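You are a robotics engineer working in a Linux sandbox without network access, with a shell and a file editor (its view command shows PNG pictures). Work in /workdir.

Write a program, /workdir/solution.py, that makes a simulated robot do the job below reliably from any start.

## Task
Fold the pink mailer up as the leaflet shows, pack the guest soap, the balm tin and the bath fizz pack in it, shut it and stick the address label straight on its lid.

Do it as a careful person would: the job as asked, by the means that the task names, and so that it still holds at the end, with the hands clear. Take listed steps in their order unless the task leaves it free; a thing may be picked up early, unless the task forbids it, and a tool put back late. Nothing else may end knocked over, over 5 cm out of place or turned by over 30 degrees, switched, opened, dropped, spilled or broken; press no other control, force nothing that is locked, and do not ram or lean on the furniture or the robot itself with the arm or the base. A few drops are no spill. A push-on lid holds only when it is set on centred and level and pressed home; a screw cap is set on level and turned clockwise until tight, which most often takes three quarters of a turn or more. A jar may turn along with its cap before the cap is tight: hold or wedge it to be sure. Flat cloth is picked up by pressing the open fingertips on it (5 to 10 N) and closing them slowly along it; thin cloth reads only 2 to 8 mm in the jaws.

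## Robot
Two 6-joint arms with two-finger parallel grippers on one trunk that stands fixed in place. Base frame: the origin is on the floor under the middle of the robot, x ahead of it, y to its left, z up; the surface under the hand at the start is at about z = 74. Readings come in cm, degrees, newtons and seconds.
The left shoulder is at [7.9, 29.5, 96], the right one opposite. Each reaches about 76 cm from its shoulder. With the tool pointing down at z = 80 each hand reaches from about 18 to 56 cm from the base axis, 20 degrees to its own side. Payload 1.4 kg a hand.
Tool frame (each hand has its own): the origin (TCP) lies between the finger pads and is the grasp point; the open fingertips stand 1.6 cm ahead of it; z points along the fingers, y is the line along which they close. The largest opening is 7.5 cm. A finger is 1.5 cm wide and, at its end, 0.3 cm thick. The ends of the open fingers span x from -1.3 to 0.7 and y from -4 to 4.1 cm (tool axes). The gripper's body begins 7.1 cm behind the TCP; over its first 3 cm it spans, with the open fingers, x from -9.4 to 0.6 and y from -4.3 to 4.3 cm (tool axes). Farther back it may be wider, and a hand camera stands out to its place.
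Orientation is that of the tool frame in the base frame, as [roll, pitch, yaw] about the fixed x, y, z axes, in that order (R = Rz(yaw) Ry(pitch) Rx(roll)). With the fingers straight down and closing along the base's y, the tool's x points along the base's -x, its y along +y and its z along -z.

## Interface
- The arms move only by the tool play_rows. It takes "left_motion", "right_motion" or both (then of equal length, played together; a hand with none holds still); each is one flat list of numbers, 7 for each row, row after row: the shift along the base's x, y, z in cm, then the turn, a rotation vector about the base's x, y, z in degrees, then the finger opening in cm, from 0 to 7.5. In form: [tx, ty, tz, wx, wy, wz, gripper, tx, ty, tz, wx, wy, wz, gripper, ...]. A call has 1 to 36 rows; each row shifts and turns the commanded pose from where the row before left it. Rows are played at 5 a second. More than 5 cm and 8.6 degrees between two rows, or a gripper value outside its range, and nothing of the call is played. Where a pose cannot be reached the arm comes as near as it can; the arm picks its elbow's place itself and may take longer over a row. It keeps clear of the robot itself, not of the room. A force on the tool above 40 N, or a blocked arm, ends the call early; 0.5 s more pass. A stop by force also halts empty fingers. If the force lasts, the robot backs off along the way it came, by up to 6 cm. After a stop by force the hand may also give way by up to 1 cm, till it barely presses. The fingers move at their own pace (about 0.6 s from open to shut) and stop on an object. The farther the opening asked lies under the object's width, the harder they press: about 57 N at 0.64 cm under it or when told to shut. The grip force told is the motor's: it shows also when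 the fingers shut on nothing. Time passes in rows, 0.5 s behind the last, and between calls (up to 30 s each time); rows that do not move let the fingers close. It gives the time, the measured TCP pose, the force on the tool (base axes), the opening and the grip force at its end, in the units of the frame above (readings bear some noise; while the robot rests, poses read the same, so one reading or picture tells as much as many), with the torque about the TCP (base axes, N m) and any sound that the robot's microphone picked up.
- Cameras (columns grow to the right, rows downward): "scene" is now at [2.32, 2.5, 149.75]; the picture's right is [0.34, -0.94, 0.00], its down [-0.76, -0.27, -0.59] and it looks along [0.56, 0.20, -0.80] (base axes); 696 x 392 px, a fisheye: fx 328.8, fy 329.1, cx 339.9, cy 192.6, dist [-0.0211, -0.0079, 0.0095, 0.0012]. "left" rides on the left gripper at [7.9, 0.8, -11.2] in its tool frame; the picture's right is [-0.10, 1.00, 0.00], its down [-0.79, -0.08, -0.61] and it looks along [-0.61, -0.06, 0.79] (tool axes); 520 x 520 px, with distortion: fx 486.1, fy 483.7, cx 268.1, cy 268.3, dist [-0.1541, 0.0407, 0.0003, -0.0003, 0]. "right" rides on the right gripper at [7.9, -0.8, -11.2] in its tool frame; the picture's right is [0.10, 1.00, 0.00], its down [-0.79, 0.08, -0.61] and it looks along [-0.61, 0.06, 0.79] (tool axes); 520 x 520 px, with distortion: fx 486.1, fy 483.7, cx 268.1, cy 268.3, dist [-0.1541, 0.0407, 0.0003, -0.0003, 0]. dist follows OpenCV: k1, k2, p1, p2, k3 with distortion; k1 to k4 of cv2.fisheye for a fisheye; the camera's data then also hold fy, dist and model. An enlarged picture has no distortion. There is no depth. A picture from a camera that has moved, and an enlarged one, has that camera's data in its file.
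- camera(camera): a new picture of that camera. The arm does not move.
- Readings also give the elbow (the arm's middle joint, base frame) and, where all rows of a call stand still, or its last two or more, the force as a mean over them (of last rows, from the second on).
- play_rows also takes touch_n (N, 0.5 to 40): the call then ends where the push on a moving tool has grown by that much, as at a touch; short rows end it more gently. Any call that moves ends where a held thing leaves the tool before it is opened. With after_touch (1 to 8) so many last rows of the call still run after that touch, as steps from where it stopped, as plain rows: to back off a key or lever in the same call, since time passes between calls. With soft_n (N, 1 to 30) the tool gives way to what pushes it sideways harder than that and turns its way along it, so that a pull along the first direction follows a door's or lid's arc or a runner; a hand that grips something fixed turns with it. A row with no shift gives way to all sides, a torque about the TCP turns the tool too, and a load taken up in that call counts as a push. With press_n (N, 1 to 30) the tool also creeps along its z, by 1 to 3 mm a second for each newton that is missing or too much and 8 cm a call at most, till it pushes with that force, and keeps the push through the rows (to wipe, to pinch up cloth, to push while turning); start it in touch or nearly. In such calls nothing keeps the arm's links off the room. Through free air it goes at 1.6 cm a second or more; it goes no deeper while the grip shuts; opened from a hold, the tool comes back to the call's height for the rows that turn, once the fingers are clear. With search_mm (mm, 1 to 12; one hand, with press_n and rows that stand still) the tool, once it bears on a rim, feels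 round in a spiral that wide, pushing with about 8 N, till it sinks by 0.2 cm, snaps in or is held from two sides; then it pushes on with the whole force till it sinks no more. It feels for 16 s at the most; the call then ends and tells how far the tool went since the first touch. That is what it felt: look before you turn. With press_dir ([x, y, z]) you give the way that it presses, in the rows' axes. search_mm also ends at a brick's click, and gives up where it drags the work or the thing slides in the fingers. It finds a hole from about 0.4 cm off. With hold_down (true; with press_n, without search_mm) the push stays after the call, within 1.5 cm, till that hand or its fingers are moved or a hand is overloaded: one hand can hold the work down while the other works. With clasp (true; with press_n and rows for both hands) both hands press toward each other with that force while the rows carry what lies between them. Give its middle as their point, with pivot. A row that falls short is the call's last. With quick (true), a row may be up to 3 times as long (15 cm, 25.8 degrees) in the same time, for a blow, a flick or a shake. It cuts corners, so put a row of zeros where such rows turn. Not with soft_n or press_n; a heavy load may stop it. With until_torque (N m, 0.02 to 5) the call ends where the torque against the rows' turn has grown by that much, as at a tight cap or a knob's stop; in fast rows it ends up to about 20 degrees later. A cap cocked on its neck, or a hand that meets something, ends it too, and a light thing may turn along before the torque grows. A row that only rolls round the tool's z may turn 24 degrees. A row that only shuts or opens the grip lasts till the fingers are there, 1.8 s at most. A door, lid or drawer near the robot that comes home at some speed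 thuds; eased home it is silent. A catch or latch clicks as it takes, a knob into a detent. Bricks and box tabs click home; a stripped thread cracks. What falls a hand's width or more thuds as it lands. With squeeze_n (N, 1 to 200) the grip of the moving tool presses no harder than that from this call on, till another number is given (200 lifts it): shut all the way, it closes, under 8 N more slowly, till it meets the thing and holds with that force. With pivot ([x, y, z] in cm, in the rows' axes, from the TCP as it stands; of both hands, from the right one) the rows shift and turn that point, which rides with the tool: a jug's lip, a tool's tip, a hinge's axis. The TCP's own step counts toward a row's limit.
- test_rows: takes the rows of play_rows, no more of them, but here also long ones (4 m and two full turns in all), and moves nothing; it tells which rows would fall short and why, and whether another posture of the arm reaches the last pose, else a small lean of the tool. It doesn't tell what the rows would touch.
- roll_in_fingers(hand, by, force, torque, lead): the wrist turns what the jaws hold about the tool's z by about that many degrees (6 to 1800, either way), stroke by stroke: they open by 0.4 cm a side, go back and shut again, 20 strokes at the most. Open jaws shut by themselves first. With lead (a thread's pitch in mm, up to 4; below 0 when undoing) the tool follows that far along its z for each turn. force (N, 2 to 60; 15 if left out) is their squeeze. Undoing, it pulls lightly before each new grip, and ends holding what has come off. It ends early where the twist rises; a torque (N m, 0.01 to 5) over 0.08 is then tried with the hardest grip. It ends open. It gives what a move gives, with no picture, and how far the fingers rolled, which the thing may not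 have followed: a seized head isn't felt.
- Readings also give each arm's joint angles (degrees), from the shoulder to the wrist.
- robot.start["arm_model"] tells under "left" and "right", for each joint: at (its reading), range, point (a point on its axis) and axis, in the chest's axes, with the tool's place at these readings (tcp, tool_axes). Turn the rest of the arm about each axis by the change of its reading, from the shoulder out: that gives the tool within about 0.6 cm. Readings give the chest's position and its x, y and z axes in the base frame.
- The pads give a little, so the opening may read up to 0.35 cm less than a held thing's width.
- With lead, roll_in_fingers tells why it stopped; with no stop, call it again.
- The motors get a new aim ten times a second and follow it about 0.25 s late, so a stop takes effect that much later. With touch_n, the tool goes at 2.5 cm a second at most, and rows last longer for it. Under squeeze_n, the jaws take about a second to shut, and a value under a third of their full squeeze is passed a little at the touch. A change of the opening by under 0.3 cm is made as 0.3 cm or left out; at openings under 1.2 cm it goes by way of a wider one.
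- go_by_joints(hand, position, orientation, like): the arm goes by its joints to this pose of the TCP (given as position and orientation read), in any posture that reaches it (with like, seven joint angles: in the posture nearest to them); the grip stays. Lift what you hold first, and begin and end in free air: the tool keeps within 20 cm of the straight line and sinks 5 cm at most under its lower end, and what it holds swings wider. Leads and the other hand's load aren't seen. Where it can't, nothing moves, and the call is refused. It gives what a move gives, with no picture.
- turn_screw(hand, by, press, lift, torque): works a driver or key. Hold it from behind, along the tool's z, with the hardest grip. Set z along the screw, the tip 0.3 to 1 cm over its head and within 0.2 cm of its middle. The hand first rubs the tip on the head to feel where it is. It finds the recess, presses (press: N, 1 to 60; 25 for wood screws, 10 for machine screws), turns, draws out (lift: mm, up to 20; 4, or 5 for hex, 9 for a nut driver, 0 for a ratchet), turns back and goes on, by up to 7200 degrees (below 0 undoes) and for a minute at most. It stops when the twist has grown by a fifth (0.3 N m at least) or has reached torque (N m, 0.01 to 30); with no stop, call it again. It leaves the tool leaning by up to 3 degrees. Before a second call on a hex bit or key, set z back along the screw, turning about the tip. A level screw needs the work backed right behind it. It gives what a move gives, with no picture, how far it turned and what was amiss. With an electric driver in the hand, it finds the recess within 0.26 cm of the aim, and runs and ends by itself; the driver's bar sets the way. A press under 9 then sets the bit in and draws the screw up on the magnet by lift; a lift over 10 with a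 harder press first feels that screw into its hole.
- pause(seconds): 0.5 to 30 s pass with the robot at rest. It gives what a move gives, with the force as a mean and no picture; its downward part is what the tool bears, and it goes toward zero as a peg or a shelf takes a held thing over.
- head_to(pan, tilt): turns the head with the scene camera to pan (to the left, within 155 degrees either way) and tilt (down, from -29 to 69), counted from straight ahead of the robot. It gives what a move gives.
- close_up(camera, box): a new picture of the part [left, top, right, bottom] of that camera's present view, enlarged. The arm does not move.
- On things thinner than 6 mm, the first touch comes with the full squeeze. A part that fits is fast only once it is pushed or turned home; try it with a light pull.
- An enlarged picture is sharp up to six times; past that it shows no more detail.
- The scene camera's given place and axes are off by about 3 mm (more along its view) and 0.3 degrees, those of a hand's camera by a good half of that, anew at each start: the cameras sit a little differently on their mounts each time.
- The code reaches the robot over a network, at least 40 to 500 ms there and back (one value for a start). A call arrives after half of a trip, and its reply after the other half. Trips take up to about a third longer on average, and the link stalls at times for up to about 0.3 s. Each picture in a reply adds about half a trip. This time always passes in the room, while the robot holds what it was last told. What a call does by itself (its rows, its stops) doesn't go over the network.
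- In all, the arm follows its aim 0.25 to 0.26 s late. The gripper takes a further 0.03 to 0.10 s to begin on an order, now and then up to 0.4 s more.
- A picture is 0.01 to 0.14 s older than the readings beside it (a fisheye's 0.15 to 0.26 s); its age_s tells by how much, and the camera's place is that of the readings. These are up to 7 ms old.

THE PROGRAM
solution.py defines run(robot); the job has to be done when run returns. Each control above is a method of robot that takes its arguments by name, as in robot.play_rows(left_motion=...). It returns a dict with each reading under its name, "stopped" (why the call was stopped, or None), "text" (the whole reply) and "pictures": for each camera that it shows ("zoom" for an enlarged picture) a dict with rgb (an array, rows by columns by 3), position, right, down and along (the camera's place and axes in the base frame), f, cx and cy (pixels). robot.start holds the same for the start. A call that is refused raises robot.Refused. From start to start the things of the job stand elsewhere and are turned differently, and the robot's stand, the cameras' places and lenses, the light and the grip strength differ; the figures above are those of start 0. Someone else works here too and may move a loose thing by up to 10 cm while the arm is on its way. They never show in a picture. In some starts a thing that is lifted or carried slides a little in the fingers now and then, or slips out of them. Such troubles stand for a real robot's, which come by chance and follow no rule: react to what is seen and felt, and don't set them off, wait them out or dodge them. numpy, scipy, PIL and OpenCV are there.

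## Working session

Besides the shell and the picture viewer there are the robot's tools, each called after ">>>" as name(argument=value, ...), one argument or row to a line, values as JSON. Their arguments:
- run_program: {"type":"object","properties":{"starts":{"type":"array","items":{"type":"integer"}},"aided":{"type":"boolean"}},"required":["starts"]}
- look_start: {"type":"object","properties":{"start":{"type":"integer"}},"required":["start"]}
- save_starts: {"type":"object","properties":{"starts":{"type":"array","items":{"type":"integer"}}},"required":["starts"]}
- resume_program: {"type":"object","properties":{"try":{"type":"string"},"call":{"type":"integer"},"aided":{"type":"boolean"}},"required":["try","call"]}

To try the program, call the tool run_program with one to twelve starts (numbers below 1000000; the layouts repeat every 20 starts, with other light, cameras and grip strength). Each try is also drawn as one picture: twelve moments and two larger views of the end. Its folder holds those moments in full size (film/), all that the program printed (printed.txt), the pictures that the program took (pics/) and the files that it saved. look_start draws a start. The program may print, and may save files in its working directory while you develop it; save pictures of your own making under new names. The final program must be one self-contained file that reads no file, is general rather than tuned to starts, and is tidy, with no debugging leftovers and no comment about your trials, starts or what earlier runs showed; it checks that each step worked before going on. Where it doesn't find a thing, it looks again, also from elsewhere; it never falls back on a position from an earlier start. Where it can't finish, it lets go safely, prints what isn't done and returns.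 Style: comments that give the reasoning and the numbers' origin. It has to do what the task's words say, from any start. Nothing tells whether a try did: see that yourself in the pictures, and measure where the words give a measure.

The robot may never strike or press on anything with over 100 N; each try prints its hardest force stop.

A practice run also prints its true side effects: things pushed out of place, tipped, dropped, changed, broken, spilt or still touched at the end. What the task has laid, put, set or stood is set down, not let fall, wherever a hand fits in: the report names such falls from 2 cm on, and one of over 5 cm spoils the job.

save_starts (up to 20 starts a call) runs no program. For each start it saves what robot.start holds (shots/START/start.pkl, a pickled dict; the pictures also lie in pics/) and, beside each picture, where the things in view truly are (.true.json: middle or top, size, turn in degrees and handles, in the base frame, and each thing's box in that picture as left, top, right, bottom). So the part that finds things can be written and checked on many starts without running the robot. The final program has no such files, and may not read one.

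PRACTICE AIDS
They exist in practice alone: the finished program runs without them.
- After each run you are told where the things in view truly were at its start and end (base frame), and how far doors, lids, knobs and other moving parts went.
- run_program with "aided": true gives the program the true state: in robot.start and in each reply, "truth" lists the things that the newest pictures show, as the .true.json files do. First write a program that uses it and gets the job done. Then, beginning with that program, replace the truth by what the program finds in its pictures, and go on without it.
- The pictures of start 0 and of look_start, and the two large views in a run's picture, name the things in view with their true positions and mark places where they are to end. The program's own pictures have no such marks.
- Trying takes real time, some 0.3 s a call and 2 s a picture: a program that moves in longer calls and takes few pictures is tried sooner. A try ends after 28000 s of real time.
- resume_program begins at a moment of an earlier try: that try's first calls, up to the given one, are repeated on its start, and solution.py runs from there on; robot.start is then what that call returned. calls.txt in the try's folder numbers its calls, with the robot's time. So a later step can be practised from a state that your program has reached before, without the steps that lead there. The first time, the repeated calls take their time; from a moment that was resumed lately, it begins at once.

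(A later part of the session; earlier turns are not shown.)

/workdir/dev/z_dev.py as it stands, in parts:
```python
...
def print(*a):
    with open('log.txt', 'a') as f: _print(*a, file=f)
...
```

```bash
cd /workdir && cat dev/c_see.py; cat build.sh dry.py P S D
```

```text
def pinkness(rgb):
    return (rgb[..., 0] + rgb[..., 2] - 2 * rgb[..., 1]) / (rgb.sum(-1) + 30)


def flat_mask(scale, size, turn=0.0):
    """The flat blank seen from above: rows run along x, columns along y, the base's middle in the centre."""
    mask = np.zeros((size, size), np.uint8)
    for panel in PANELS.values():
        pts = np.array(panel[3]) @ rot(Z, turn)[:2, :2].T
        cv2.fillPoly(mask, [np.round(16 * (pts[:, ::-1] * scale + size // 2)).astype(np.int32)], 1, shift=4)
    return mask


def flat_outline():
    scale, size = 40, 2400
    mask = flat_mask(scale, size)
    c = max(cv2.findContours(mask, cv2.RETR_EXTERNAL, cv2.CHAIN_APPROX_NONE)[0], key=len)[:, 0, ::-1].astype(float)
    t = np.roll(c, -5, 0) - np.roll(c, 5, 0)
    n = (np.c_[t[:, 1], -t[:, 0]] / (np.linalg.norm(t, axis=1)[:, None] + 1e-9))[::12]
    c = c[::12]
    free = mask[tuple((c + 0.6 * scale * n).astype(int).T)] == 0
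    return np.c_[(c[free] - size // 2) / scale, np.full(free.sum(), CARD)], np.c_[n[free], np.zeros(free.sum())]


OUTLINE, OUTWARD = flat_outline()


def nudge(x):
    return pose(from_rotvec(x[3:6]), x[:3])


def level(x, y, z, yaw):
    return pose(rot(Z, yaw), (x, y, z))


def apart(A, B):
    """How far two places differ: cm of shift, with three degrees of turn counted as one."""
    return np.linalg.norm(between(A, B) / (1, 1, 1, 3, 3, 3))


def within(frame, place, length, width):
    return bool((abs(apply(inv(frame), place[:3, 3])[:2]) < (length, width)).all())


def yaw_of(T):
    return np.degrees(np.arctan2(T[1, 0], T[0, 0]))


def search_blank(view, table):
    scale, size = 2, 121
    x, y = np.meshgrid(np.arange(-20, 100, 1 / scale), np.arange(-70, 70, 1 / scale), indexing="ij")
    rgb = cv2.GaussianBlur(view.from_above(x, y, table), (0, 0), 0.8)
    p = pinkness(rgb)
    lit = rgb.mean(-1) > 90
    wood = np.percentile(p[lit & (x > 20) & (x < 65) & (abs(y) < 45)], 35)
    seen = ((p > wood + 0.05) & lit).astype(np.float32) - ((p < wood + 0.03) & lit)
    best = (-1,)
    for yaw in range(-180, 180, 3):
        mask = flat_mask(scale, size, yaw)
        template = 1.5 * mask.astype(np.float32) - 0.5 * cv2.dilate(mask, np.ones((9, 9))).astype(np.float32)
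        _, score, _, (col, row) = cv2.minMaxLoc(cv2.matchTemplate(seen, template, cv2.TM_CCORR))
        at = row + size // 2, col + size // 2
        best = max(best, (score / abs(template).sum(), x[at], y[at], table, yaw))
    return level(*best[1:]) if best[0] > 0.35 else None


class Sighting:
    """The flat blank's outline matched in one picture; blank is its pose in the camera's frame."""

    def __init__(self, view, blank, reaches):
        self.view, self.blank = view, blank
        rgb = view.rgb
        pink = cv2.GaussianBlur(rgb[..., 0] + rgb[..., 2] - 2 * rgb[..., 1], (0, 0), 1.2)
        box = np.ones((9, 9))
        dark = (rgb.mean(-1) < 0.5 * np.percentile(rgb.mean(-1), 80)).astype(np.uint8)
        hidden = cv2.dilate(cv2.morphologyEx(dark, cv2.MORPH_OPEN, box), box).astype(np.float32)
        x = np.zeros(6)
        for reach in reaches:
            p, along, out = (view.pixels(apply(self.blank, OUTLINE + 0.05 * d)) for d in (0, np.cross(Z, OUTWARD), OUTWARD))
            n = (along - p)[:, ::-1] * (-1, 1)
            n *= (np.sign(((out - p) * n).sum(1)) / (np.linalg.norm(n, axis=1) + 1e-9))[:, None]
            steps = np.linspace(-reach, reach, max(41, 2 * reach + 1))
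            line = p[:, None] + steps[:, None] * n[:, None]
            if reach > 5:
                edge = -np.gradient(view.sample(line, pink), steps, axis=1)
            else:
                slope = np.gradient(view.sample(line), steps, axis=1)
                edge = np.linalg.norm(slope, axis=-1) * (slope[..., 2] < 0)
            clear = view.inside(line, 4) & (view.sample(line, hidden) < 0.1)
            edge *= clear
            k = edge.argmax(1)
            visible = clear[:, len(steps) // 2]
            ok = (edge.max(1) > 3) & view.inside(p) & (k > 0) & (k < len(steps) - 1)
            self.points, self.normals, self.found = OUTLINE[ok], n[ok], line[ok, k[ok]]
            fit = least_squares(lambda x: np.r_[self.misfit(blank @ nudge(x)), x / (2, 2, 2, 4, 4, 4)], x, loss="cauchy", f_scale=reach / 6)
            x, self.blank = fit.x, blank @ nudge(fit.x)
        hits = (abs(self.misfit(self.blank)) < 1.5).sum()
        self.good = hits > 70 and hits > 0.7 * visible.sum()
        self.information = fit.jac.T @ fit.jac
        around = view.pixels(apply(self.blank, OUTLINE + 1.5 * OUTWARD))
        self.wood = np.median(view.sample(around[None])[0, ok], axis=0) if ok.any() else None

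    def misfit(self, blank):
        return ((self.view.pixels(apply(blank, self.points)) - self.found) * self.normals).sum(1)


def cut_edges(name):
    """The sides of a panel that are no creases, as strips of the card's thickness, and the ways they face."""
    corners = np.array([(u, v, 0) for u, v in PANELS[name][3]], float)
    creases = [((*pivot, 0), axis) for other, (parent, pivot, axis, _) in PANELS.items() if parent and name in (other, parent)]
    strips, facing = [], []
    for a, b in zip(corners, np.roll(corners, -1, 0)):
        if not any(abs(np.cross(np.array([a, b]) - pivot, axis)).max() < 0.25 for pivot, axis in creases):
            out = unit(np.cross(b - a, Z))
            strips.append(np.array([a, b, b, a]) + np.outer((1, 1, -1, -1), CARD / 2 * Z))
            facing.append(out * np.sign(out @ (a - corners.mean(0))))
    return corners, np.reshape(strips, (-1, 4, 3)), np.reshape(facing, (-1, 3))


SHAPES = {name: cut_edges(name) for name in PANELS}


def fill(image, px, value):
    cv2.fillPoly(image, [np.round(16 * np.clip(px, -1e4, 1e4)).astype(np.int32)], value, shift=4)


def shadow(view, bodies):
    """The pixels that convex bodies cover."""
    mask = np.zeros(view.rgb.shape[:2], np.uint8)
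    for body in bodies:
        fill(mask, cv2.convexHull(view.project(body).astype(np.float32)), 1)
    return mask


def climb(score, x, steps, rounds=4):
    """The nearest summit of a score, sought along one number after the other with ever shorter steps."""
    x, best = np.array(x, float), score(x)
    for scale in 0.5 ** np.arange(rounds):
        before = -np.inf
        while best > before:
            before = best
            for step in scale * np.r_[np.diag(steps), -np.diag(steps)]:
                while (trial := score(x + step)) > best:
                    x, best = x + step, trial
    return x, best


class Likeness:
    """How well a drawing of the mailer matches a picture. Its faces are pink; its cut edges show the flutes as a fine, hard pattern."""

    def __init__(self, view, wood, hiding):
        self.view = view.halved()
        grey, square = np.log(cv2.GaussianBlur(view.rgb[..., 1], (0, 0), 0.7) + 15), np.ones((7, 7))
        rough = cv2.morphologyEx(grey, cv2.MORPH_CLOSE, square) - cv2.morphologyEx(grey, cv2.MORPH_OPEN, square)
        free = 1 - cv2.dilate(shadow(self.view, hiding), square)
        pink = np.clip((pinkness(self.view.rgb) - pinkness(wood) - 0.05) / 0.03, -1, 1).astype(np.float32)
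        closed = cv2.morphologyEx(pink, cv2.MORPH_CLOSE, square[:5, :5])
        self.face = pink * free
        self.edge = cv2.GaussianBlur(np.clip(halved(rough) / 0.2 - 0.4, 0, 3) + closed - pink - 1, (0, 0), 0.7) * free

    def drawing(self, box, angles):
        """1 on faces and 2 on cut edges; the higher panels cover the lower."""
        image = np.zeros(self.face.shape, np.uint8)
        poses, seen = panel_poses(angles), inv(self.view.T) @ box
        for name in sorted(PANELS, key=lambda name: apply(poses[name], SHAPES[name][0])[:, 2].mean()):
            (corners, strips, facing), T = SHAPES[name], seen @ poses[name]
            fill(image, self.view.pixels(apply(T, corners)), 1)
            for strip in self.view.pixels(apply(T, strips[facing @ unit(inv(T)[:3, 3]) > 0.55])):
                fill(image, strip, 2)
        return image

    def score(self, box, angles):
        image = self.drawing(box, angles)
        return self.face[image == 1].sum() + self.edge[image == 2].sum()

    def share(self, box, angles):
        seen = self.face[self.drawing(box, angles) == 1]
        return (seen > 0).sum() / max(1, np.count_nonzero(seen))

    def placed(self, box, angles):
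        """The best match anywhere in the picture; one that lies far from the expected place must be clearly better."""
        found = [box]
        for turn in range(-40, 41, 8):
            turned = box @ pose(rot(Z, turn))
            overlap = cv2.matchTemplate(np.pad(self.face, 90), (self.drawing(turned, angles) > 0).astype(np.float32), cv2.TM_CCORR)
            turned[:3, 3] = self.view.on_level(self.view.project(box[:3, 3]) + cv2.minMaxLoc(overlap)[3] - 90, box[2, 3])
            found.append(turned)
        return max(found, key=lambda place: self.score(place, angles) - 150 * min(8, apart(place, box)))

    def fit(self, box, angles, loose):
        """The mailer's place and the angles of the loose panels."""
        def state(x):
            return box @ level(x[0], x[1], 0, x[2]), angles | dict(zip(loose, x[3:]))

        def score(x):
            return self.score(*state(x)) - 0.5 * abs(x[3:] - expected).sum()

        expected = np.array([angles[name] for name in loose])
        box, x = self.placed(box, angles), np.r_[0., 0, 0, expected]
        for _ in range(2):
            for k, name in enumerate(loose, 3):
                x = max([x] + [np.r_[x[:k], angle, x[k + 1:]] for angle in range(-60 * ("front ear" in name), 121, 2)], key=score)
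            x, _ = climb(score, x, [0.4, 0.4, 2] + [4] * len(loose))
        return state(x)


LABEL = "address label"
GIFTS = {"guest soap": (4.0, 6.2, 2.2), "bath fizz pack": (7.8, 3.8, 2.4), "balm tin": (4.7, 4.7, 2.1)}
BODIES = {name: block((-a / 2, a / 2), (-b / 2, b / 2), (0, c)) for name, (a, b, c) in (GIFTS | {LABEL: (9, 6, 0)}).items()}
BODIES["balm tin"] = drum((0, 0, 0), (0, 0, 2.1), 2.35, 24)
COLOURED = BODIES | {"balm tin": drum((0, 0, 1.2), (0, 0, 2.1), 2.35, 24)}
FEEDER = block((-1.8, 9.7), (-6, 6), (-7.5, 0))
BOARD = block((-11.5, 11.5), (-6, 6), (0, 0.8))


def colours(rgb, wood):
    """Masks of the colours that matter. Red and blue are taken against green, and all against the table's wood, which cancels the light's cast."""
    ratio = np.log((cv2.GaussianBlur(rgb, (0, 0), 1) + 8) / (wood + 8))
    red, blue, light = ratio[..., 0] - ratio[..., 1], ratio[..., 2] - ratio[..., 1], ratio.mean(-1)
    grey = (blue - red > 0.11) & (blue > 0.04) & (blue < 0.33) & (abs(red + 0.09) < 0.11)
    paper = light > np.maximum(-0.25, cv2.dilate(light, np.ones((len(light) // 4,) * 2)) - 0.3)
    return {"guest soap": (blue > 0.29) & (red > 0.03),
            "bath fizz pack": (red < -0.25) & (blue < 0.25) & (light > -1.6),
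            "balm tin": (blue < -0.27) & (red < 0.2),
            LABEL: grey & paper,
            "dark": (blue > 0) & (light < -0.4) | grey & ~paper,
            "clutter": (grey | (blue < -0.25)) & (light > -0.6) | (blue > 0.33) & (red < 0)}


def candidates(view, wood, name, z):
    """Middles of the patches, seen from above at height z, that have a thing's colour and about its size; the likeliest first."""
    x, y = np.meshgrid(np.arange(15, 75, 0.25), np.arange(-65, 65, 0.25), indexing="ij")
    masks = colours(view.from_above(x, y, z), wood)
    mask = masks[name].astype(np.uint8)
    mask = cv2.morphologyEx(cv2.morphologyEx(mask, cv2.MORPH_OPEN, np.ones((3, 3))), cv2.MORPH_CLOSE, np.ones((15, 15)))
    _, _, stats, middles = cv2.connectedComponentsWithStats(mask)
    misfit = abs(np.log(stats[:, cv2.CC_STAT_AREA] / 16 / np.ptp(BODIES[name][:, :2], axis=0).prod()))
    if name == LABEL:
        misfit += 1 - 3 * cv2.blur(masks["dark"].astype(np.float32), (60, 60))[tuple(middles[:, ::-1].astype(int).T)].clip(0, 0.4)
    return [level(15 + middles[k, 1] / 4, -65 + middles[k, 0] / 4, z, 0) for k in np.argsort(misfit)[:6] if misfit[k] < 1.1]


def match_thing(view, wood, name, guess, turns=(0,), rise=0.0, hiding=()):
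    """The place near guess where a thing's outline covers most of its colour, and that colour's share in it, less what spills over.
    White is part of the wrappers, so it counts a little for them. rise is the step in height: 0 where that is known."""
    masks, free = colours(view.rgb, wood), 1 - shadow(view, hiding)
    worth = np.select([masks[name], masks[LABEL]], [1, 0.3], -1).astype(np.float32)
    worth = cv2.morphologyEx(worth, cv2.MORPH_CLOSE, np.ones((9, 9))) * free

    def place(x):
        return guess @ level(x[0], x[1], x[2] * rise, x[3])

    def covered(body, x, image):
        return image[shadow(view, [apply(place(x), body)]) > 0]

    def score(x):
        return covered(COLOURED[name], x, worth).sum() - 30 * abs(x[:3]).sum()

    x = max((climb(score, np.r_[0., 0, 0, turn], (0.5, 0.5, 1, 8), 5) for turn in turns), key=lambda found: found[1])[0]
    if name == LABEL and len(turns) > 1:
        x = max(x, x + (0, 0, 0, 180), key=lambda x: covered(FEEDER, x, masks["dark"]).sum())
    inside, around = COLOURED[name], COLOURED[name] * (1.4, 1.4, 1)
    spill = covered(around, x, masks[name]).sum() - covered(inside, x, masks[name]).sum()
    return place(x), (covered(inside, x, masks[name] * free).sum() - 1.5 * spill) / (covered(inside, x, free).sum() + 100)
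#!/bin/bash
# build.sh "stage stage ..." [run/ck_x.pkl]
cd /workdir
cat dev/[a-z]_*.py dev/exp.py > solution.py
echo "STAGES='$1'.replace('ALL','survey back_ears front walls set_for_packing pack_all wing:left wing:right shut label').split(); RESUME='$2'" >> solution.py
python3 -c "import solution" && [ -n "$2" ] && python3 -c "import pickle;print('resume at call',pickle.load(open('runs/$2','rb'))['ncall'])"
true
"""dry.py "stages" [x y yaw ...] : reach and clearances without the simulator"""
import sys,glob
src=''.join(open(f).read() for f in sorted(glob.glob('/workdir/dev/[a-z]_*.py'))+['/workdir/dev/exp.py'])
exec(src)
print=_print
class R0: start=pickle.load(open('/workdir/shots/5/start.pkl','rb'))
class Dry(Dev):
    dry=True
    def call(self,name,**kw):
        self.ncall+=1; self.clicks+=1
        if name=='play_rows': self.t+=.7+len(kw.get('left_motion',kw.get('right_motion')))/35
        for a in self.arm.values(): a.q_read=a.q; a.width=6.7 if a.grip==0 and a.push[2]<-10 else a.grip
        return {'stopped':None,'text':''}
    def snap(self,*a,**k): pass
    def look(self,*a,**k): return 0
    def find(self,name): return self.places[name]
    def confirm(self,hand,name,expected): return expected
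    def grasp(self,hand,what,a,b,**k): self.go(hand,a)
    def survey(self):
        for name in BODIES:
            t=self.truth[name]; self.note(name,level(*t['centre'][:2],81.5 if name==LABEL else 74.8,t['yaw']+90*('soap' in name or name==LABEL)))
        a,b=(self.places[n][:3,3] for n in ('guest soap','bath fizz pack'))
        self.things['board']=apply(level(*(a+b)[:2]/2,74,np.degrees(np.arctan2(*(a-b)[1::-1]))),BOARD)
        if os.path.exists(f:=f'/workdir/shots/{self.start%20}/survey.pkl'): d=pickle.load(open(f,'rb')); self.things,self.places=d['things'],d['places']
    def zoom(self,*a): pass
    def overview(self,*a): pass
    def show(self,*a,**k): pass
def truth_of(s):
    out={}
    for f in glob.glob(f'/workdir/shots/{s}/pics/*.true.json'):
        d=json.load(open(f)); out|={t['name']:t for t in (d if isinstance(d,list) else d.get('things',d))}
    out.setdefault('address label',{'centre':[38,-46,81.5],'yaw':-80}); return out
ALL="survey back_ears front walls set_for_packing pack_all wing:left wing:right shut label"
def dry(stages,start,quiet=False):
    j=Dry(R0); j.park(*HANDS); j.truth=truth_of(start); j.box=j.true_box(); j.start=start; stages=stages.replace('ALL',ALL)
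    if CK: j.load('/workdir/runs/'+CK)
    j.worst.clear(); out=[]
    for st in stages.split():
        name,*args=st.split(':'); j.stage=st
        try: globals()[name](j,*args) if name.startswith('x_') else getattr(j,name)(*args)
        except Failed as e: out.append(f'{st} FAILED {e}'); break
        out.append(f'{st} t={j.t:.0f} '+' '.join(f'{k}={v[0]}{v[1]}@{v[2]}' for k,v in j.worst.items() if v[0]<{'joint':10,'cmd hands':2,'hands':2.5,'table':2,'card':1,'stuff':2}.get(k,4.5))); j.worst.clear()
    print(start,'\n   '.join(out[-1:] if quiet else out))
CK=None
if __name__=='__main__':
    if sys.argv[-1].endswith('.pkl'): CK=sys.argv.pop()
    for k in sys.argv[2:] or [11]: dry(sys.argv[1],int(k),len(sys.argv)>3)
#!/bin/bash
# P run from to [cols width step] : log lines of calls from..to; montage of the pictures among them
cd /workdir; d=runs/$1; python3 - "$@" <<'F'
import sys,re,json,subprocess
d='runs/'+sys.argv[1]; a,b=int(sys.argv[2]),int(sys.argv[3]); old={}
for l in open(d+'/log.txt'):
    m=re.match(r'\s*(?:!! |SEE |confirm )?(\d+) ',l)
    new={k:int(v) for k,v in re.findall(r' (\w+)[=~](-?\d+)',l)}
    if m and a<=int(m[1])<=b:
        l=re.sub(r' (\w+)[=~](-?\d+)',lambda x:x[0] if abs(int(x[2])-old.get(x[1],0))>1 else '',l.rstrip()); print(re.sub(r' r\[[-0-9 ]+\]','',l)[:220])
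    if new: old=new
fs=[d+'/pics/'+j[1] for j in map(json.loads,open(d+'/truths.jsonl')) if a<=j[0]<=b]
if len(sys.argv)>4: subprocess.run(['python3','mont.py','pics/m.png',sys.argv[4],sys.argv[5],*[f.replace('.json','.png') for f in fs[::int((sys.argv[6:] or [1])[0])]]])
F
#!/usr/bin/env python3
# S run-prefix : events of a batch; angles at the ends of stages
import sys,re,glob
for d in sorted(glob.glob(f'/workdir/runs/{sys.argv[1]}*')):
    old={}; new={}; out=['#### '+d.split('/')[-1]]
    for l in open(d+'/log.txt'):
        l=l.strip()
        if re.match(r'\d+ @',l): new={k:int(v) for k,v in re.findall(r'(\w+)[=~](-?\d+)',l)}; n=l.split()[0]
        elif re.match(r'\d+ [lr]\[|(left|right) True|nominal|confirm|== x_|.*heard: click, click',l): pass
        elif l.startswith('=='):
            out.append(f"<{l.split()[1]} {l.split()[4]} "+' '.join(f'{k}{v}' for k,v in new.items() if abs(v-old.get(k,0))>4 and k[-1] not in 'oit')+'>'); old=new
        else: out.append('\n  '+re.sub(r'[~^]{4,} ?|np.int64| \(the readings.*','',l)[:170]+'\n')
    print(' '.join(out).replace('\n \n','\n').replace(' >','>'))
#!/bin/bash
# D "stages" starts... : planner choices
cd /workdir; export OMP_NUM_THREADS=1; st="$1"; shift
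echo "$@" | tr ' ' '\n' | xargs -P2 -I{} sh -c "python3 dry.py '$st' {} 2>&1 | grep -E 'best|route|FAILED|Error|nominal|could not' | tr -d \"\\n'\" | sed -E 's/np.int64//g; s/ +/ /g; s/^/{}:/; s/$/\n/'"
```

```bash
cd /workdir && ./S 105 | cut -c1-260
```

```text
#### 105_start0 <calibrate 33> <survey 42> 
  best back_ears 1.1 (34.86479196040688, -7.4323386830119675, -2, None) {}
  best back_ears 1.1 (34.912952545520426, -7.484112788909809, -2, None) {'reach': 0.1}
 <back_ears 83 LBe89 RBe87> 
  best front 1.1 (38.0, 0.0, 0, 'right') {'clutter': 0.6}
 <front 152 B31 F78 LFe83 RFe87> 
  best walls 1.1 (39.9167247479804, -0.9489063192823869, 4, 'left') {'clutter': 0.7, 'table': 0.2}
  SEE 185 [ 0.4 -0.   2.1]
 <walls 206 B87 F88 LFe90> 
  SEE 208 [-1.1  0.1 -0.4]
  SEE 211 [-1.   0.2 -0.2]
 <set_for_packing 211> 
  SEE 220 [-2.   0.  -0.2]
  SEE 222 [-2.   0.   0.3]
  SEE 227 [-2.   0.   0.3]
  SEE 237 [-2.  -0.2  3.3]
  SEE 239 [-2.  -0.1  3.1]
  SEE 244 [-1.5 -0.2  1.1]
  pack the balm tin: the mailer is not to be seen
  pack the balm tin: the balm tin is not where it was
 <pack_all 290> 
  SEE 298 [-1.5  0.1 -0.4]
  SEE 305 [-2.6  0.1 -1.4]
  SEE 313 [-2.6  0.2 -0.4]
  SEE 316 [-2.5  0.1  0.6]
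 <wing_left 316 Lw86> 
  SEE 318 [-2.5  0.1  0.6]
  SEE 322 [-1.8 -0.  -0.4]
  best wing:right 1.6 (46.0, 3.0, 0, None) {}
  SEE 331 [-0.8  0.1  1.3]
 <wing_right 342 Rw83> 
  SEE 349 [-2.9 -0.2  0.3] lid:63>34 tuck:4>115
  SEE 354 [ 0.3  0.3 -0.2] lid:40>51 tuck:1>127
 <shut 359 Lid55 Rw88> 
  <run_path>.Failed: the address label is not to be seen

#### 105_start1 <calibrate 33> <survey 43> <back_ears 112 LBe90 RBe91> <front 195 B31 F76 LFe90 RFe89> 
  roll the left wall: the side wall is not in the fingers
 <walls 260 B90 F88> <set_for_packing 263> 
  best pack_all 2.2 (0, 0, 0) {'mailer': 1.8}
 <pack_all 310> <wing_left 336 Lw84> 
  best wing:right 1.9 (48.0, 3.0, 0, None) {}
 <wing_right 362 Rw84> 
  SEE 372 [ 0.2  0.  -1.7] tuck:102>115
 <shut 381 Lw89 Lid91 Rw89 flap88> 
  <run_path>.Failed: the address label is not to be seen

#### 105_start15 <calibrate 33> <survey 42> <back_ears 102 LBe89 RBe89> <front 168 B32 F77 LFe89 RFe88> 
  roll the right wall: the side wall is not in the fingers
  SEE 195 [-0.   0.1  0. ] right inner:105>61
 <walls 229 B88 F88> <set_for_packing 232> 
  route left 14.0 -1.1
 <pack_all 277> 
  SEE 290 [ 0.3  0.1 -0.2] left wing:57>63
 <wing_left 302 Lw84> 
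  best wing:right 1.7 (48.0, 1.0, 0, None) {}
  SEE 317 [ 0.2 -0.1  2.5]
  SEE 330 [ 0.2 -0.2  2.5] right wing:56>68
  SEE 344 [ 0.2 -0.1  2.5] right wing:56>68
  SEE 358 [ 0.4 -0.  -0.5] right wing:53>64
  SEE 372 [ 0.3 -0.1  2. ] right wing:51>66
  <run_path>.Failed: could not fold the right wing

#### 105_start17 <calibrate 33> <survey 42> <back_ears 93 LBe90 RBe87> <front 160 B35 F74 LFe89 RFe88> <walls 216 B89 F88> <set_for_packing 219> 
  pack the balm tin: the balm tin is not where it was
 <pack_all 270> <wing_left 294 Lw84> 
  best wing:right 1.8 (48.0, 1.0, 0, None) {'reach': 0.1}
  SEE 322 [0.3 0.1 0.6] right wing:56>68
  SEE 336 [0.1 0.1 0.6] right wing:54>68
  SEE 350 [ 0.3  0.1 -0.4] right wing:52>66
  SEE 364 [ 0.3  0.2 -0.4] right wing:51>65
  <run_path>.Failed: could not fold the right wing

#### 105_start3 <calibrate 33> <survey 43> <back_ears 112 LBe88 RBe90> 
  SEE 128 [ 0.  -0.  -0.4] back:36>31
 <front 179 B33 F76 LFe85 RFe87> 
  roll the right wall: the side wall is not in the fingers
  roll the left wall: the side wall is not in the fingers
 <walls 258 B88 F89 LFe90> <set_for_packing 261> <pack_all 306> <wing_left 330 Lw85> 
  best wing:right 1.7 (48.0, 1.0, 0, None) {}
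  SEE 358 [ 0.2 -0.1  1.6] right wing:54>63
  SEE 372 [ 0.3 -0.1  0.6] right wing:52>72
  SEE 386 [ 0.5 -0.2 -1.4] right wing:52>74
  SEE 398 [ 0.4 -0.2 -0.1] right wing:51>72
  <run_path>.Failed: could not fold the right wing

#### 105_start5 <calibrate 33> <survey 43> 
  best back_ears 1.0 (34.0, 0.0, 0, None) {}
 <back_ears 103 LBe89 RBe89> 
  best front 1.4 (38.0, -4.0, 0, 'right') {'board': 0.2}
  best front 1.4 (38.0, -4.0, 0, 'right') {'board': 0.2}
  best front 1.1 (38.14078092148564, -3.302620924209277, -1, 'left') {'board': 1.0}
  best front 1.1 (38.08991591640596, -3.351740688645233, -1, 'right') {'board': 0.9}
  best front 1.0 (38.039923531648135, -3.3508680683233685, -1, 'left') {'board': 0.9}
 <front 170 B32 F77 LFe87 RFe86> 
  best walls 1.1 (41.0, -2.0, 0, 'right') {'board': 0.2}
  roll the left wall: the side wall is not in the fingers
  roll the right wall: the side wall is not in the fingers
 <walls 251 B89 F89> <set_for_packing 254> 
  best pack_all 1.1 (0, 6, 0) {}
  pack the bath fizz pack: a finger came down on the bath fizz pack
  best pack_all 1.1 (0, 6, 0) {}
  pack the bath fizz pack: a finger came down on the bath fizz pack
  best pack_all 1.1 (0, 6, 0) {}
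  pack the balm tin: the balm tin is not where it was
 <pack_all 321> 
  SEE 334 [ 0.   0.1 -0.9] left wing:60>66
 <wing_left 346 Lw85> 
  best wing:right 1.7 (48.0, 1.0, 0, None) {}
  SEE 369 [ 0.2 -0.1  2.1]
 <wing_right 372 Rw84> 
  SEE 380 [-1.   0.1  0.8] tuck:109>115
  SEE 384 [0.3 0.2 0.8] lid:5>11
 <shut 389 Lid80 flap98> 
  <run_path>.Failed: the address label is not to be seen

#### 105_start8 <calibrate 33> <survey 42> 
  best back_ears 1.1 (34.0, 2.0, 0, None) {}
  best back_ears 1.6 (((0, 14.5), (0, -14.5)), 115) {'clutter': 1.6}
 <back_ears 102 LBe89 RBe87> 
  best front 1.0 (38.0, 2.0, 0, 'right') {'feeder': 0.2}
  best front 1.0 (38.0, 2.0, 0, 'right') {'feeder': 0.2}
  best front 1.0 (38.0, 2.0, 0, 'right') {'feeder': 0.2}
  best front 1.0 (38.0, 2.0, 0, 'right') {'feeder': 0.2}
  best front 1.0 (38.0, 2.0, 0, 'right') {'feeder': 0.2}
 <front 185 B32 F75 LFe86 RFe87> 
  best walls 1.8 (41.0, 8.0, 0, 'left') {}
 <walls 243 B89 F88> <set_for_packing 248> 
  route left 14.0 -0.9
 <pack_all 293> 
  SEE 306 [-0.6  0.   0. ]
 <wing_left 317 Lw84> 
  best wing:right 1.9 (48.0, 3.0, 0, None) {}
 <wing_right 343 Rw84> 
  SEE 353 [-0.6  0.1 -0.7]
  SEE 357 [ 0.3  0.  -0.2] tuck:112>127
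 <shut 362 Lw89 Lid91 Rw89 flap88> 
  <run_path>.Failed: the label has been moved

#### 105_start9 <calibrate 33> <survey 42> 
  best back_ears 1.4 (((0, 14.5), (0, -14.5)), 115) {'clutter': 1.4}
 <back_ears 102 LBe92 RBe91> <front 170 B32 F77 LFe87 RFe89> 
  !! 193 ['stopped in row 3 (left hand): the held thing left the tool; the commanded pose is now the measured one']
 <walls 230 B88 F88> <set_for_packing 233> <pack_all 278> <wing_left 302 Lw85> 
  best wing:right 1.9 (48.0, 3.0, 0, None) {}
 <wing_right 328 Rw83> 
  SEE 337 [ 0.3  0.1 -0.8] tuck:102>115
  SEE 341 [ 0.4  0.  -1. ] tuck:133>127
 <shut 346 Lid80 Rw88 flap98> 
  <run_path>.Failed: the label has been moved
```

```bash
cd /workdir && ls runs/105_start8/pics | tail -8; tail -12 runs/105_start8/log.txt | cut -c1-250; tail -5 runs/105_start1/log.txt | cut -c1-250; cat data.py
```

```text
356 r[-22.9 -49.5 22.9] e[-0. -0.1 0.5] r[-1 -1 0] f[-0.1 0.3 -2.1] w3.0/0 box[-0.1 -0.3 0.1] 1/0 B=90 F~90 LBe=90 LFe~90 Li=95 Lw=84 Lo=90 Lt=84 Lid=7 RBe~90 RFe~90 Ri~100 Rw=84 Ro~90 Rt=79 tuck flap=112
   SEE 357 [ 0.3  0.  -0.2] tuck:112>127
357 @ 403 box[-1. -0.2 0.1] 0/0 B=90 F~90 LBe=90 LFe~90 Li=95 Lw=84 Lo=90 Lt=84 Lid=7 RBe~90 RFe~90 Ri~100 Rw=84 Ro~90 Rt=79 tuck flap=112
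358 l[-3.4 1.3 7.8] e[-0.6 -0.2 -0.6] r[ 1 2 -1] f[ 0.9 0.2 -1.9] w3.3/1 box[-0.9 -0. 0.1] -1/0 B~90 F=90 LBe=90 LFe=90 Li=95 Lw=88 Lo=90 Lt=84 Lid=71 RBe~90 RFe~90 Ri~100 Rw=88 Ro~90 Rt~79 tuck flap=114
359 l[-3.8 1.9 4.8] e[-0.5 0.4 -0.8] r[1 1 1] f[-1.6 1.7 -7.9] w4.6/1 box[-0.7 -0. 0.1] -1/0 B~90 F=89 LBe=90 LFe=90 Li=95 Lw=89 Lo=90 Lt=84 Lid=91 RBe~90 RFe=90 Ri~100 Rw~88 Ro~90 Rt~79 tuck flap=88
360 l[-6. 1.4 16.7] e[ 0.1 -0.1 0.1] r[0 0 0] f[-0.2 0.5 0.6] w4.5/0 box[-0.7 -0. 0.1] -1/0 B~90 F=89 LBe~90 LFe=90 Li=95 Lw=89 Lo=90 Lt=84 Lid=91 RBe~90 RFe~90 Ri~100 Rw=89 Ro~90 Rt=79 tuck flap=88
361 l[-23.4 42.8 22.7] e[ 0. -0.1 0.3] r[0 0 0] f[-0.3 0.3 -1.9] w4.5/0 box[-0.7 -0. 0.1] -1/0 B~90 F~89 LBe~90 LFe=90 Li~95 Lw~89 Lo~90 Lt~84 Lid~91 RBe~90 RFe~90 Ri~100 Rw~89 Ro~90 Rt~79 tuck flap~88
362 @ 408 box[-0.9 -0.2 0.1] -1/0 B~90 F~89 LBe~90 LFe=90 Li~95 Lw~89 Lo~90 Lt~84 Lid~91 RBe~90 RFe~90 Ri~100 Rw~89 Ro~90 Rt~79 tuck flap~88
== shut done: call 362 t 803.6
364 r[-8. -1.8 7.3] e[-0. 0. -0.1] r[0 0 0] f[ 1.3 0.8 -0.9] w3.3/0 box[-0.9 -0.2 0.1] -1/0 B~90 F=89 LBe~90 LFe=90 Li~95 Lw~89 Lo~90 Lt=84 Lid=91 RBe~90 RFe=90 Ri=100 Rw=89 Ro=90 Rt=79 tuck flap=88
    ~~~~~~~~~~~^^^^^^^^^^^^^^^^^^^^^^^^^^^^^^^^^^^^^^^^^^^^^^^^^^^^^^^^^^^^^^^^^^ <run_path>.Failed: the label has been moved
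379 @fail 425 box[-0.9 -0.2 0.1] -1/0 B~90 F=89 LBe~90 LFe=90 Li~95 Lw=89 Lo~90 Lt=84 Lid=91 RBe~90 RFe=90 Ri=100 Rw=89 Ro=90 Rt=79 tuck flap=88
381 @ 432 box[-0.3 0.3 0.1] 0/0 B~90 F~89 LBe~90 LFe=90 Li~98 Lw~89 Lo~90 Lt=82 Lid~91 RBe~90 RFe~90 Ri~96 Rw~89 Ro~90 Rt~83 tuck flap~88
== shut done: call 381 t 938.3
383 r[-7.8 -1.6 7. ] e[ 0.2 0.2 -0.4] r[0 0 0] f[-5.5 -3.6 4. ] w3.3/0 box[-0.3 0.3 0.1] 0/0 B~90 F=89 LBe~90 LFe=90 Li~98 Lw=89 Lo~90 Lt~82 Lid=91 RBe~90 RFe=90 Ri=96 Rw=89 Ro=90 Rt=83 tuck flap=88
                             ~~~~~~~~~^^^^^^^ <run_path>.Failed: the address label is not to be seen
420 @fail 471 box[-0.3 0.3 0.1] 0/0 B~90 F=89 LBe~90 LFe=90 Li~98 Lw=89 Lo~90 Lt=82 Lid=91 RBe~90 RFe=90 Ri=96 Rw=89 Ro=90 Rt=83 tuck flap=88
"""offline data: exec(open('data.py').read())"""
import sys,glob
_argv=sys.argv; sys.argv=['x']; exec(open('/workdir/dry.py').read().split("if __name__")[0]); sys.argv=_argv
from PIL import Image, ImageDraw
def load_view(f):
    d=json.load(open(f[:-4]+'.json')); d['rgb']=np.array(Image.open(f).convert('RGB')); return View(d)
def pname(n): return n[12:].replace(' wall','').replace('lid wing','wing').replace(' flap','')
def looks(run):
    """(picture, job with arms, true box, true angles, fresh angle names) for each look of a run"""
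    d=f'/workdir/runs/{run}'
    j=Dry(R0); j.load(sorted(glob.glob(d+'/ck_*.pkl'),key=os.path.getmtime)[-1])
    arms=[]
    with open(d+'/arms.pkl','rb') as f:
        try:
            while 1: arms.append(pickle.load(f))
        except EOFError: pass
    tr={n:t for n,p,t in map(json.loads,open(d+'/truths.jsonl'))}
    LONG={v:pname('pink mailer '+k) for k,v in SHORT.items()}
    for l in open(d+'/log.txt'):
        m=re.match(r'(\d+) @\S* (\d+) ',l)
        if not m: continue
        n=int(m[1]); t={x['name']:x for x in tr.get(n) or []}
        a=[x for x in arms if x[0]<n]
        if 'pink mailer' not in t or not a: continue
        for h in HANDS: j.arm[h].__dict__.update(a[-1][1][h])
        ang=dict.fromkeys(PANELS,0.)
        for k,v in re.findall(r'(tuck flap|\w+)[=~](-?\d+)',l): ang[LONG.get(k,'tuck')]=float(v)
        fresh=[pname(k) for k,x in t.items() if 'now' in x]
        ang|={pname(k):x['now'] for k,x in t.items() if 'now' in x}
        v=load_view(glob.glob(f'{d}/pics/{m[2]}_zoom.png')[0]); v.T=v.T@j.scene_mount
        b=t['pink mailer']; j.truth=t
        yield m[2],v,j,level(*b['centre'][:2],j.table,b['yaw']+90),ang,fresh
def sheet(ims,cols,w,out='/workdir/pics/m.png'):
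    ims=[Image.fromarray(np.clip(i,0,255).astype(np.uint8)).convert('RGB') for i in ims]
    h=int(w*ims[0].size[1]/ims[0].size[0]); o=Image.new('RGB',(cols*w,-(-len(ims)//cols)*h))
    for k,i in enumerate(ims): o.paste(i.resize((w,h),Image.LANCZOS),(k%cols*w,k//cols*h))
    o.save(out)
def at_call(run,n,ck=None):
    """job (arms as at call n) and the view taken by call n, and its truth"""
    d=f'/workdir/runs/{run}'; j=Dry(R0)
    cks=[(pickle.load(open(f,'rb'))['ncall'],f) for f in glob.glob(d+'/ck_*.pkl')]; j.load(max(c for c in cks if c[0]<=n)[1])
    with open(d+'/arms.pkl','rb') as f:
        try:
            while (x:=pickle.load(f))[0]<n:
                for h in HANDS: j.arm[h].__dict__.update(x[1][h])
                j.box=x[2]
        except EOFError: pass
    _,p,t=[x for x in map(json.loads,open(d+'/truths.jsonl')) if x[0]==n][0]
    v=load_view(f'{d}/pics/{p}'); cam=p[4:-4]
    if cam in HANDS: a=j.arm[cam]; v.T=a.now@inv(a.read)@v.T@a.mount
    else: v.T=v.T@j.scene_mount
    return j,v,{x['name']:x for x in t or []}
def outline(im,v,pts,c=(255,0,0)):
    cv2.polylines(im,[cv2.convexHull(v.project(pts).astype(np.float32)).astype(np.int32)],True,c,1); return im
def arms(run):
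    out={}
    with open(f'/workdir/runs/{run}/arms.pkl','rb') as f:
        try:
            while 1: x=pickle.load(f); out[x[0]]=x
        except EOFError: pass
    return outls: cannot access 'runs/105_start8/pics': No such file or directory
```

```bash
cd /workdir && ls runs/105_start0 runs/105_start8; df -h /workdir | tail -1; du -sh /workdir; ls /tmp/*.py 2>/dev/null | head -30; ls shots/8 shots/8/pics
```

```text
runs/105_start0:
arms.pkl
calls.txt
ck_back_ears.pkl
ck_calibrate.pkl
ck_front.pkl
ck_pack_all.pkl
ck_set_for_packing.pkl
ck_shut.pkl
ck_survey.pkl
ck_walls.pkl
ck_wing_left.pkl
ck_wing_right.pkl
ck_x_v.pkl
film.png
log.txt
printed.txt
solution.py
truths.jsonl

runs/105_start8:
arms.pkl
calls.txt
ck_back_ears.pkl
ck_calibrate.pkl
ck_front.pkl
ck_pack_all.pkl
ck_set_for_packing.pkl
ck_shut.pkl
ck_survey.pkl
ck_walls.pkl
ck_wing_left.pkl
ck_wing_right.pkl
ck_x_v.pkl
film.png
log.txt
printed.txt
solution.py
truths.jsonl
/dev/vda        252G  3.6G   78G   5% /
2.1G	/workdir
/tmp/a.py
/tmp/b.py
/tmp/cal0.py
/tmp/cal1.py
/tmp/cal2.py
/tmp/cal3.py
/tmp/e.py
/tmp/hh.py
/tmp/l0.py
/tmp/l1.py
/tmp/l2.py
/tmp/l3.py
/tmp/l4.py
/tmp/lab.py
/tmp/orth.py
/tmp/rolls.py
/tmp/slot.py
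/tmp/t.py
/tmp/tabs.py
/tmp/w.py
/tmp/y.py
shots/8:
pics
start.pkl
survey.pkl

shots/8/pics:
000_left.json
000_left.png
000_left.true.json
000_right.json
000_right.png
000_right.true.json
000_scene.json
000_scene.png
000_scene.true.json
```

```bash
cd /workdir && for r in 1 15 3 5; do n=$(grep -n "not in the fingers" runs/105_start$r/log.txt | head -1 | cut -d: -f1); c=$(head -$n runs/105_start$r/log.txt | grep -oE '^[0-9]+ ' | tail -1); echo "--- $r $c"; ./P 105_start$r $((c-6)) $((c+1)) | cut -c1-170; done
```

```text
--- 1 245 
239 l[-0.5 5.5 7.5] e[-0.2 -0.4 0.1] f[-0.9 -0.1 -0.6] w5.1/0 box[ 0. -0. 0.1] -2/0 Li=16 Lo=90 Lt=46
240 l[-0.5 4.6 4.8] e[-0.2 -0.1 -0.3] f[-1. 0.8 0.1] w4.8/0 box[ 0. -0. 0.1] -2/0 Lt=88
241 l[-0.2 5.3 2.8] e[ 0.1 -0.2 0.3] f[ 0.7 -0.2 -3.6] w3.4/1 box[ 0. -0. 0.1] -2/0 Li=38 Lt=99
242 l[-0.2 5.8 2. ] e[ 0.1 -0.4 0.2] f[-0.6 1.2 -1.6] w2.9/1 box[ 0. -0. 0.1] -2/0 Li=51
243 l[-0.1 7.9 2.1] e[ 0.2 -0.6 0.2] f[-0.8 1.3 0.2] w2.1/11 box[ 0. -0. 0.2] -2/0 Li=66 Lt=95
244 l[-0.6 7.8 1.3] e[-0.3 -0.7 0.3] f[ 3.1 -0.7 -22.3] w2.1/12 box[ 0. -0. 0.1] -2/0
245 l[-0.6 7.9 1.3] e[-0.3 -0.6 0.3] f[ 2.6 -0.8 -21.5] w1.8/44 box[ 0. -0. 0.1] -2/0 Li=88 Lt=79
246 l[-0. 7.8 8.3] e[ 0. -0.1 0.6] f[ 0.1 0.1 -0.7] w7.5/0 box[ 0. -0. 0.1] -2/0 LFe=88 Li=47 Lo=51 Lt=55
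--- 15 192 
186 r[-0.4 -4.8 5.3] e[-0.1 -0.1 -0.2] f[-1.4 -0.6 0.5] w5.1/0 box[0.1 0.7 0.1] 2/0 Rt=83
187 r[-0.2 -4.9 3.2] e[0.1 0.4 0.4] f[ 0.7 -0.1 -3.9] w3.6/1 box[0.1 0.7 0.1] 2/0 Ri=34 Rt=98
188 r[-0.1 -5.7 2.2] e[0.2 0.5 0.4] f[ 0.1 -1.1 -2.7] w2.9/0 box[0.1 0.7 0.1] 2/0 Ri=51
189 r[-0.2 -5.9 1.8] e[ 0.1 0.3 -0. ] f[ 0.1 -1.1 -3.3] w2.9/0 box[0.1 0.7 0.1] 2/0 Ri=56
190 r[-0.5 -7.7 1.8] e[-0.2 0.8 -0.1] f[-0.5 -1.8 1.2] w2.2/12 box[-0.1 0.5 0.2] 2/0 Ri=65 Rt=95
191 r[-0.9 -7.8 1.3] e[-0.6 0.7 0.3] f[ 1.5 -0.9 -19. ] w2.2/13 box[-0.1 0.5 0.1] 2/0
192 r[-0.8 -7.9 1.4] e[-0.5 0.6 0.4] f[ 1.4 -0.8 -18.7] w1.9/49 box[-0.1 0.5 0.1] 2/0 Ri=85 Rt=80
193 r[-0.4 -7.8 8.1] e[-0. 0.1 0.4] f[-0.6 -0.6 0.9] w7.5/0 box[-0.1 0.5 0.1] 2/0 Ri=105 Rt=70
--- 3 202 
196 r[-0.1 -5.2 7.3] e[0.2 0.2 0.1] f[ 0.5 2.2 -3. ] w5.2/0 box[1.3 0.5 0.1] 4/0 RFe=90 Ri=20 Ro=90 Rt=45
197 r[-0.2 -4.7 4.8] e[ 0.1 0. -0.1] f[-0.1 0.9 -2.3] w4.9/0 box[1.3 0.5 0.1] 4/0 Rt=85
198 r[ 0. -4.9 2.8] e[0.3 0.6 0.3] f[-0.8 -1. -1.2] w3.6/0 box[1.3 0.5 0.1] 4/0 Ri=36 Rt=98
199 r[ 0.1 -5.7 1.9] e[0.4 0.5 0.1] f[-1.3 -1.5 -0.6] w2.9/1 box[1.3 0.5 0.1] 4/0 Ri=53
200 r[-0. -7.8 1.9] e[0.3 0.7 0. ] f[-1.6 -1.6 2.1] w2.2/10 box[1.1 0.3 0.1] 4/0 Ri=64 Rt=96
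201 r[-0.6 -7.5 1.1] e[-0.3 1. 0.1] f[ 2.5 0.3 -18.6] w2.2/10 box[1.1 0.3 0.1] 4/0
202 r[-0.6 -7.6 1.1] e[-0.3 0.9 0.1] f[ 2.1 0.2 -17.8] w1.8/50 box[1.1 0.3 0.1] 4/0 Ri=84 Rt=81
203 r[ 0.2 -7.1 7.9] e[0.3 0.4 0.4] f[ 0.5 -0.2 -1.3] w7.5/0 box[1.1 0.3 0.1] 4/0 RFe=87 Ri=44 Ro=51 Rt=55
--- 5 196 
190 l[-0.2 4.5 4.3] e[ 0.1 -0.2 0. ] f[-0.3 0.3 -1.2] w4.6/0 box[ 0.1 -0.2 0.1] -4/0 Li=16 Lt=94
191 l[0.1 5.9 2.5] e[ 0.4 -0.1 0.5] f[ 0.2 -0.2 -3.3] w2.9/2 box[ 0.1 -0.2 0.1] -4/0 Li=48 Lt=99
192 l[0.1 6. 2.2] e[ 0.4 -0.2 0.4] f[ 0. 0.3 -3.6] w2.9/1 box[ 0.1 -0.2 0.1] -4/0 Li=50
193 l[0. 6.1 1.9] e[ 0.3 -0.1 0.1] f[-0.2 0.5 -3.5] w2.9/1 box[ 0.1 -0.2 0.1] -4/0 Li=53
194 l[-0. 7.8 1.9] e[ 0.3 -0.7 0. ] f[ 1.1 0.3 -3.7] w2.2/8 box[-0. -0.2 0.2] -4/0 Li=62
195 l[-0.4 8.1 1.6] e[-0.1 -0.4 0.6] f[ 2.1 -0.5 -22.6] w2.2/14 box[-0. -0.2 0.1] -4/0
196 l[-0.4 8.1 1.6] e[-0.1 -0.4 0.6] f[ 1.9 -0.4 -22. ] w2.0/44 box[-0. -0.2 0.1] -4/0 Li=75 Lt=87
197 l[0.4 7.6 8.5] e[ 0.2 -0.6 0.6] f[ 1.3 0. -2.7] w7.5/0 box[-0.1 -0.3 0.2] -4/0 LFe=87 Li=40 Lo=52 Lt=57
```

```bash
cd /workdir && cat > /tmp/seat.py <<'E'
import re,glob,sys
for f in sorted(glob.glob(f'/workdir/runs/{sys.argv[1]}*/log.txt')):
    L=open(f).read().split('\n'); ang={}
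    rows=[]
    for l in L:
        for k,v in re.findall(r' (\w+)[=~](-?\d+)',l): ang[k]=int(v)
        m=re.match(r'(\d+) ([lr])\[(.*?)\] e\[(.*?)\] r\[(.*?)\] f\[(.*?)\] w([\d.]+)/(\d+)',l)
        if m: rows.append((m,dict(ang)))
    for k,(m,a) in enumerate(rows):
        if k>2 and int(m[8])>30 and 5<int(rows[k-1][0][8])<18 and float(rows[k-1][0][6].split()[2])<-10:
            H=m[2].upper()
            def s(r): m,a=r; return f"[{m[3]}] r[{m[5]}] f[{m[6]}] w{m[7]}/{m[8]} {a.get(H+'o')},{a.get(H+'t')},{a.get(H+'i')}"
            print(f.split('/')[-2][4:],m[1],m[2],s(rows[k-1]),' -> ',s(rows[k]), 'B',a.get('B'),'F',a.get('F'))
E
python3 /tmp/seat.py 105; python3 /tmp/seat.py 104
```

```text
start0 177 r [-0.6 -8.7 1. ] r[-1 1 2] f[ 1.3 0.9 -20.5] w1.0/12 90,80,100  ->  [-0.7 -8.7 0.9] r[-2 1 3] f[ 1.4 0.8 -20.8] w0.9/57 90,80,100 B 83 F 88
start0 201 l [-0.1 7.8 1.3] r[ 0 -1 0] f[ 1.9 0.1 -21.8] w2.3/9 89,97,63  ->  [0. 8.4 1.2] r[ 1 -1 -1] f[ 1.8 -0.4 -22.1] w0.9/57 90,78,103 B 86 F 88
start1 218 r [-0.4 -7.6 1.2] r[1 1 1] f[ 2.6 0.4 -21.2] w2.3/11 89,97,63  ->  [-0.5 -8.1 1.2] r[0 1 1] f[ 2.6 0.8 -21.5] w0.8/53 90,72,109 B 89 F 87
start1 245 l [-0.6 7.8 1.3] r[-1 0 -1] f[ 3.1 -0.7 -22.3] w2.1/12 89,95,66  ->  [-0.6 7.9 1.3] r[-1 0 -1] f[ 2.6 -0.8 -21.5] w1.8/44 90,79,88 B 90 F 88
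start1 257 l [-1.4 8.6 0.3] r[ 0 2 -1] f[ 1.7 -0.1 -19.5] w0.9/12 90,82,99  ->  [-1.4 8.6 0.2] r[ 0 2 -1] f[ 1.3 -0. -18.8] w0.8/53 90,82,99 B 90 F 88
start15 192 r [-0.9 -7.8 1.3] r[2 1 1] f[ 1.5 -0.9 -19. ] w2.2/13 89,95,66  ->  [-0.8 -7.9 1.4] r[1 1 1] f[ 1.4 -0.8 -18.7] w1.9/49 90,80,85 B 88 F 86
start15 199 r [-0.9 -9. 0.4] r[0 1 0] f[ -2.2 -0.8 -12.8] w0.9/12 90,82,98  ->  [-0.9 -8.9 0.4] r[0 1 0] f[ -1.6 -0.9 -14.1] w0.8/52 90,82,98 B 88 F 86
start15 223 l [-0.7 7.9 1.3] r[-1 1 -1] f[ 1.1 0.8 -18.7] w2.1/11 89,90,73  ->  [-0.8 8.4 1.2] r[ 0 1 -1] f[ 1.5 0.3 -20.2] w0.9/52 90,75,106 B 88 F 88
start17 183 r [-0.4 -7.8 1.4] r[1 0 1] f[ 2.1 0.4 -19.9] w2.0/13 89,89,74  ->  [-0.4 -8.3 1.3] r[0 1 1] f[ 2. 1. -20.3] w0.9/51 90,78,103 B 89 F 85
start17 210 l [-0.5 7.6 1.2] r[-2 0 -1] f[ 2.1 0.3 -19.5] w2.1/11 89,93,68  ->  [-0.5 8.2 1.1] r[-1 0 -1] f[ 1.7 -0.3 -19.3] w0.9/51 90,76,104 B 89 F 88
start3 202 r [-0.6 -7.5 1.1] r[2 1 1] f[ 2.5 0.3 -18.6] w2.2/10 89,96,65  ->  [-0.6 -7.6 1.1] r[2 1 1] f[ 2.1 0.2 -17.8] w1.8/50 90,81,84 B 87 F 86
start3 243 l [-0.4 7.9 1.3] r[-1 0 -1] f[ 3. -0.6 -24.1] w2.1/11 89,96,65  ->  [-0.4 7.9 1.3] r[-1 0 -1] f[ 2.7 -0.5 -23.5] w1.7/45 90,79,87 B 87 F 88
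start3 255 l [-1.1 8.7 -0.1] r[ 1 2 -1] f[ -0.3 0.5 -16.8] w0.9/8 90,83,98  ->  [-1.1 8.7 -0.1] r[ 1 2 -1] f[ -0.5 0.5 -16.2] w0.9/57 90,83,98 B 87 F 88
start5 196 l [-0.4 8.1 1.6] r[ 0 0 -1] f[ 2.1 -0.5 -22.6] w2.2/14 89,98,62  ->  [-0.4 8.1 1.6] r[0 0 0] f[ 1.9 -0.4 -22. ] w2.0/44 90,87,75 B 87 F 86
start5 209 l [-0.9 8.9 0.2] r[ 1 2 -1] f[ -1.2 0.4 -15.2] w0.9/9 90,86,95  ->  [-0.9 8.9 0.2] r[ 1 2 -1] f[ -1.2 0.4 -15.2] w0.9/51 90,86,95 B 88 F 86
start5 233 r [-0.3 -8.1 1.4] r[1 1 0] f[ 1.8 0.6 -20.9] w2.1/12 89,95,66  ->  [-0.3 -8. 1.4] r[1 1 1] f[ 1.9 0.6 -21. ] w1.9/51 90,83,81 B 88 F 88
start5 245 r [-0.7 -8.4 0.8] r[0 1 1] f[ 0.7 0.2 -18.5] w1.4/10 90,72,101  ->  [-0.8 -8.6 0.8] r[0 1 0] f[ 1.1 0.4 -19.6] w0.9/52 90,73,107 B 88 F 88
start8 237 l [-0.3 8. 1.1] r[-1 0 -1] f[ -0.5 0.5 -17.3] w2.3/14 89,97,63  ->  [-0.4 8.5 1. ] r[ 0 0 -1] f[ -0.5 -0.1 -17.9] w0.8/52 90,79,102 B 89 F 88
start9 193 l [-0.5 8.1 1.1] r[-1 1 -1] f[ -1.2 1. -15.3] w2.1/13 89,89,75  ->  [-0.5 8.4 0.3] r[ 0 1 -1] f[ -2.2 1.3 -13.5] w0.8/58 90,76,104 B 89 F 86
start9 224 r [-0.5 -7.9 1.2] r[1 0 1] f[ 1.8 -0.3 -19.8] w2.1/13 89,94,67  ->  [-0.4 -8.5 1.2] r[0 0 1] f[ 1.8 0.5 -20.2] w0.9/58 90,78,102 B 89 F 88
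```

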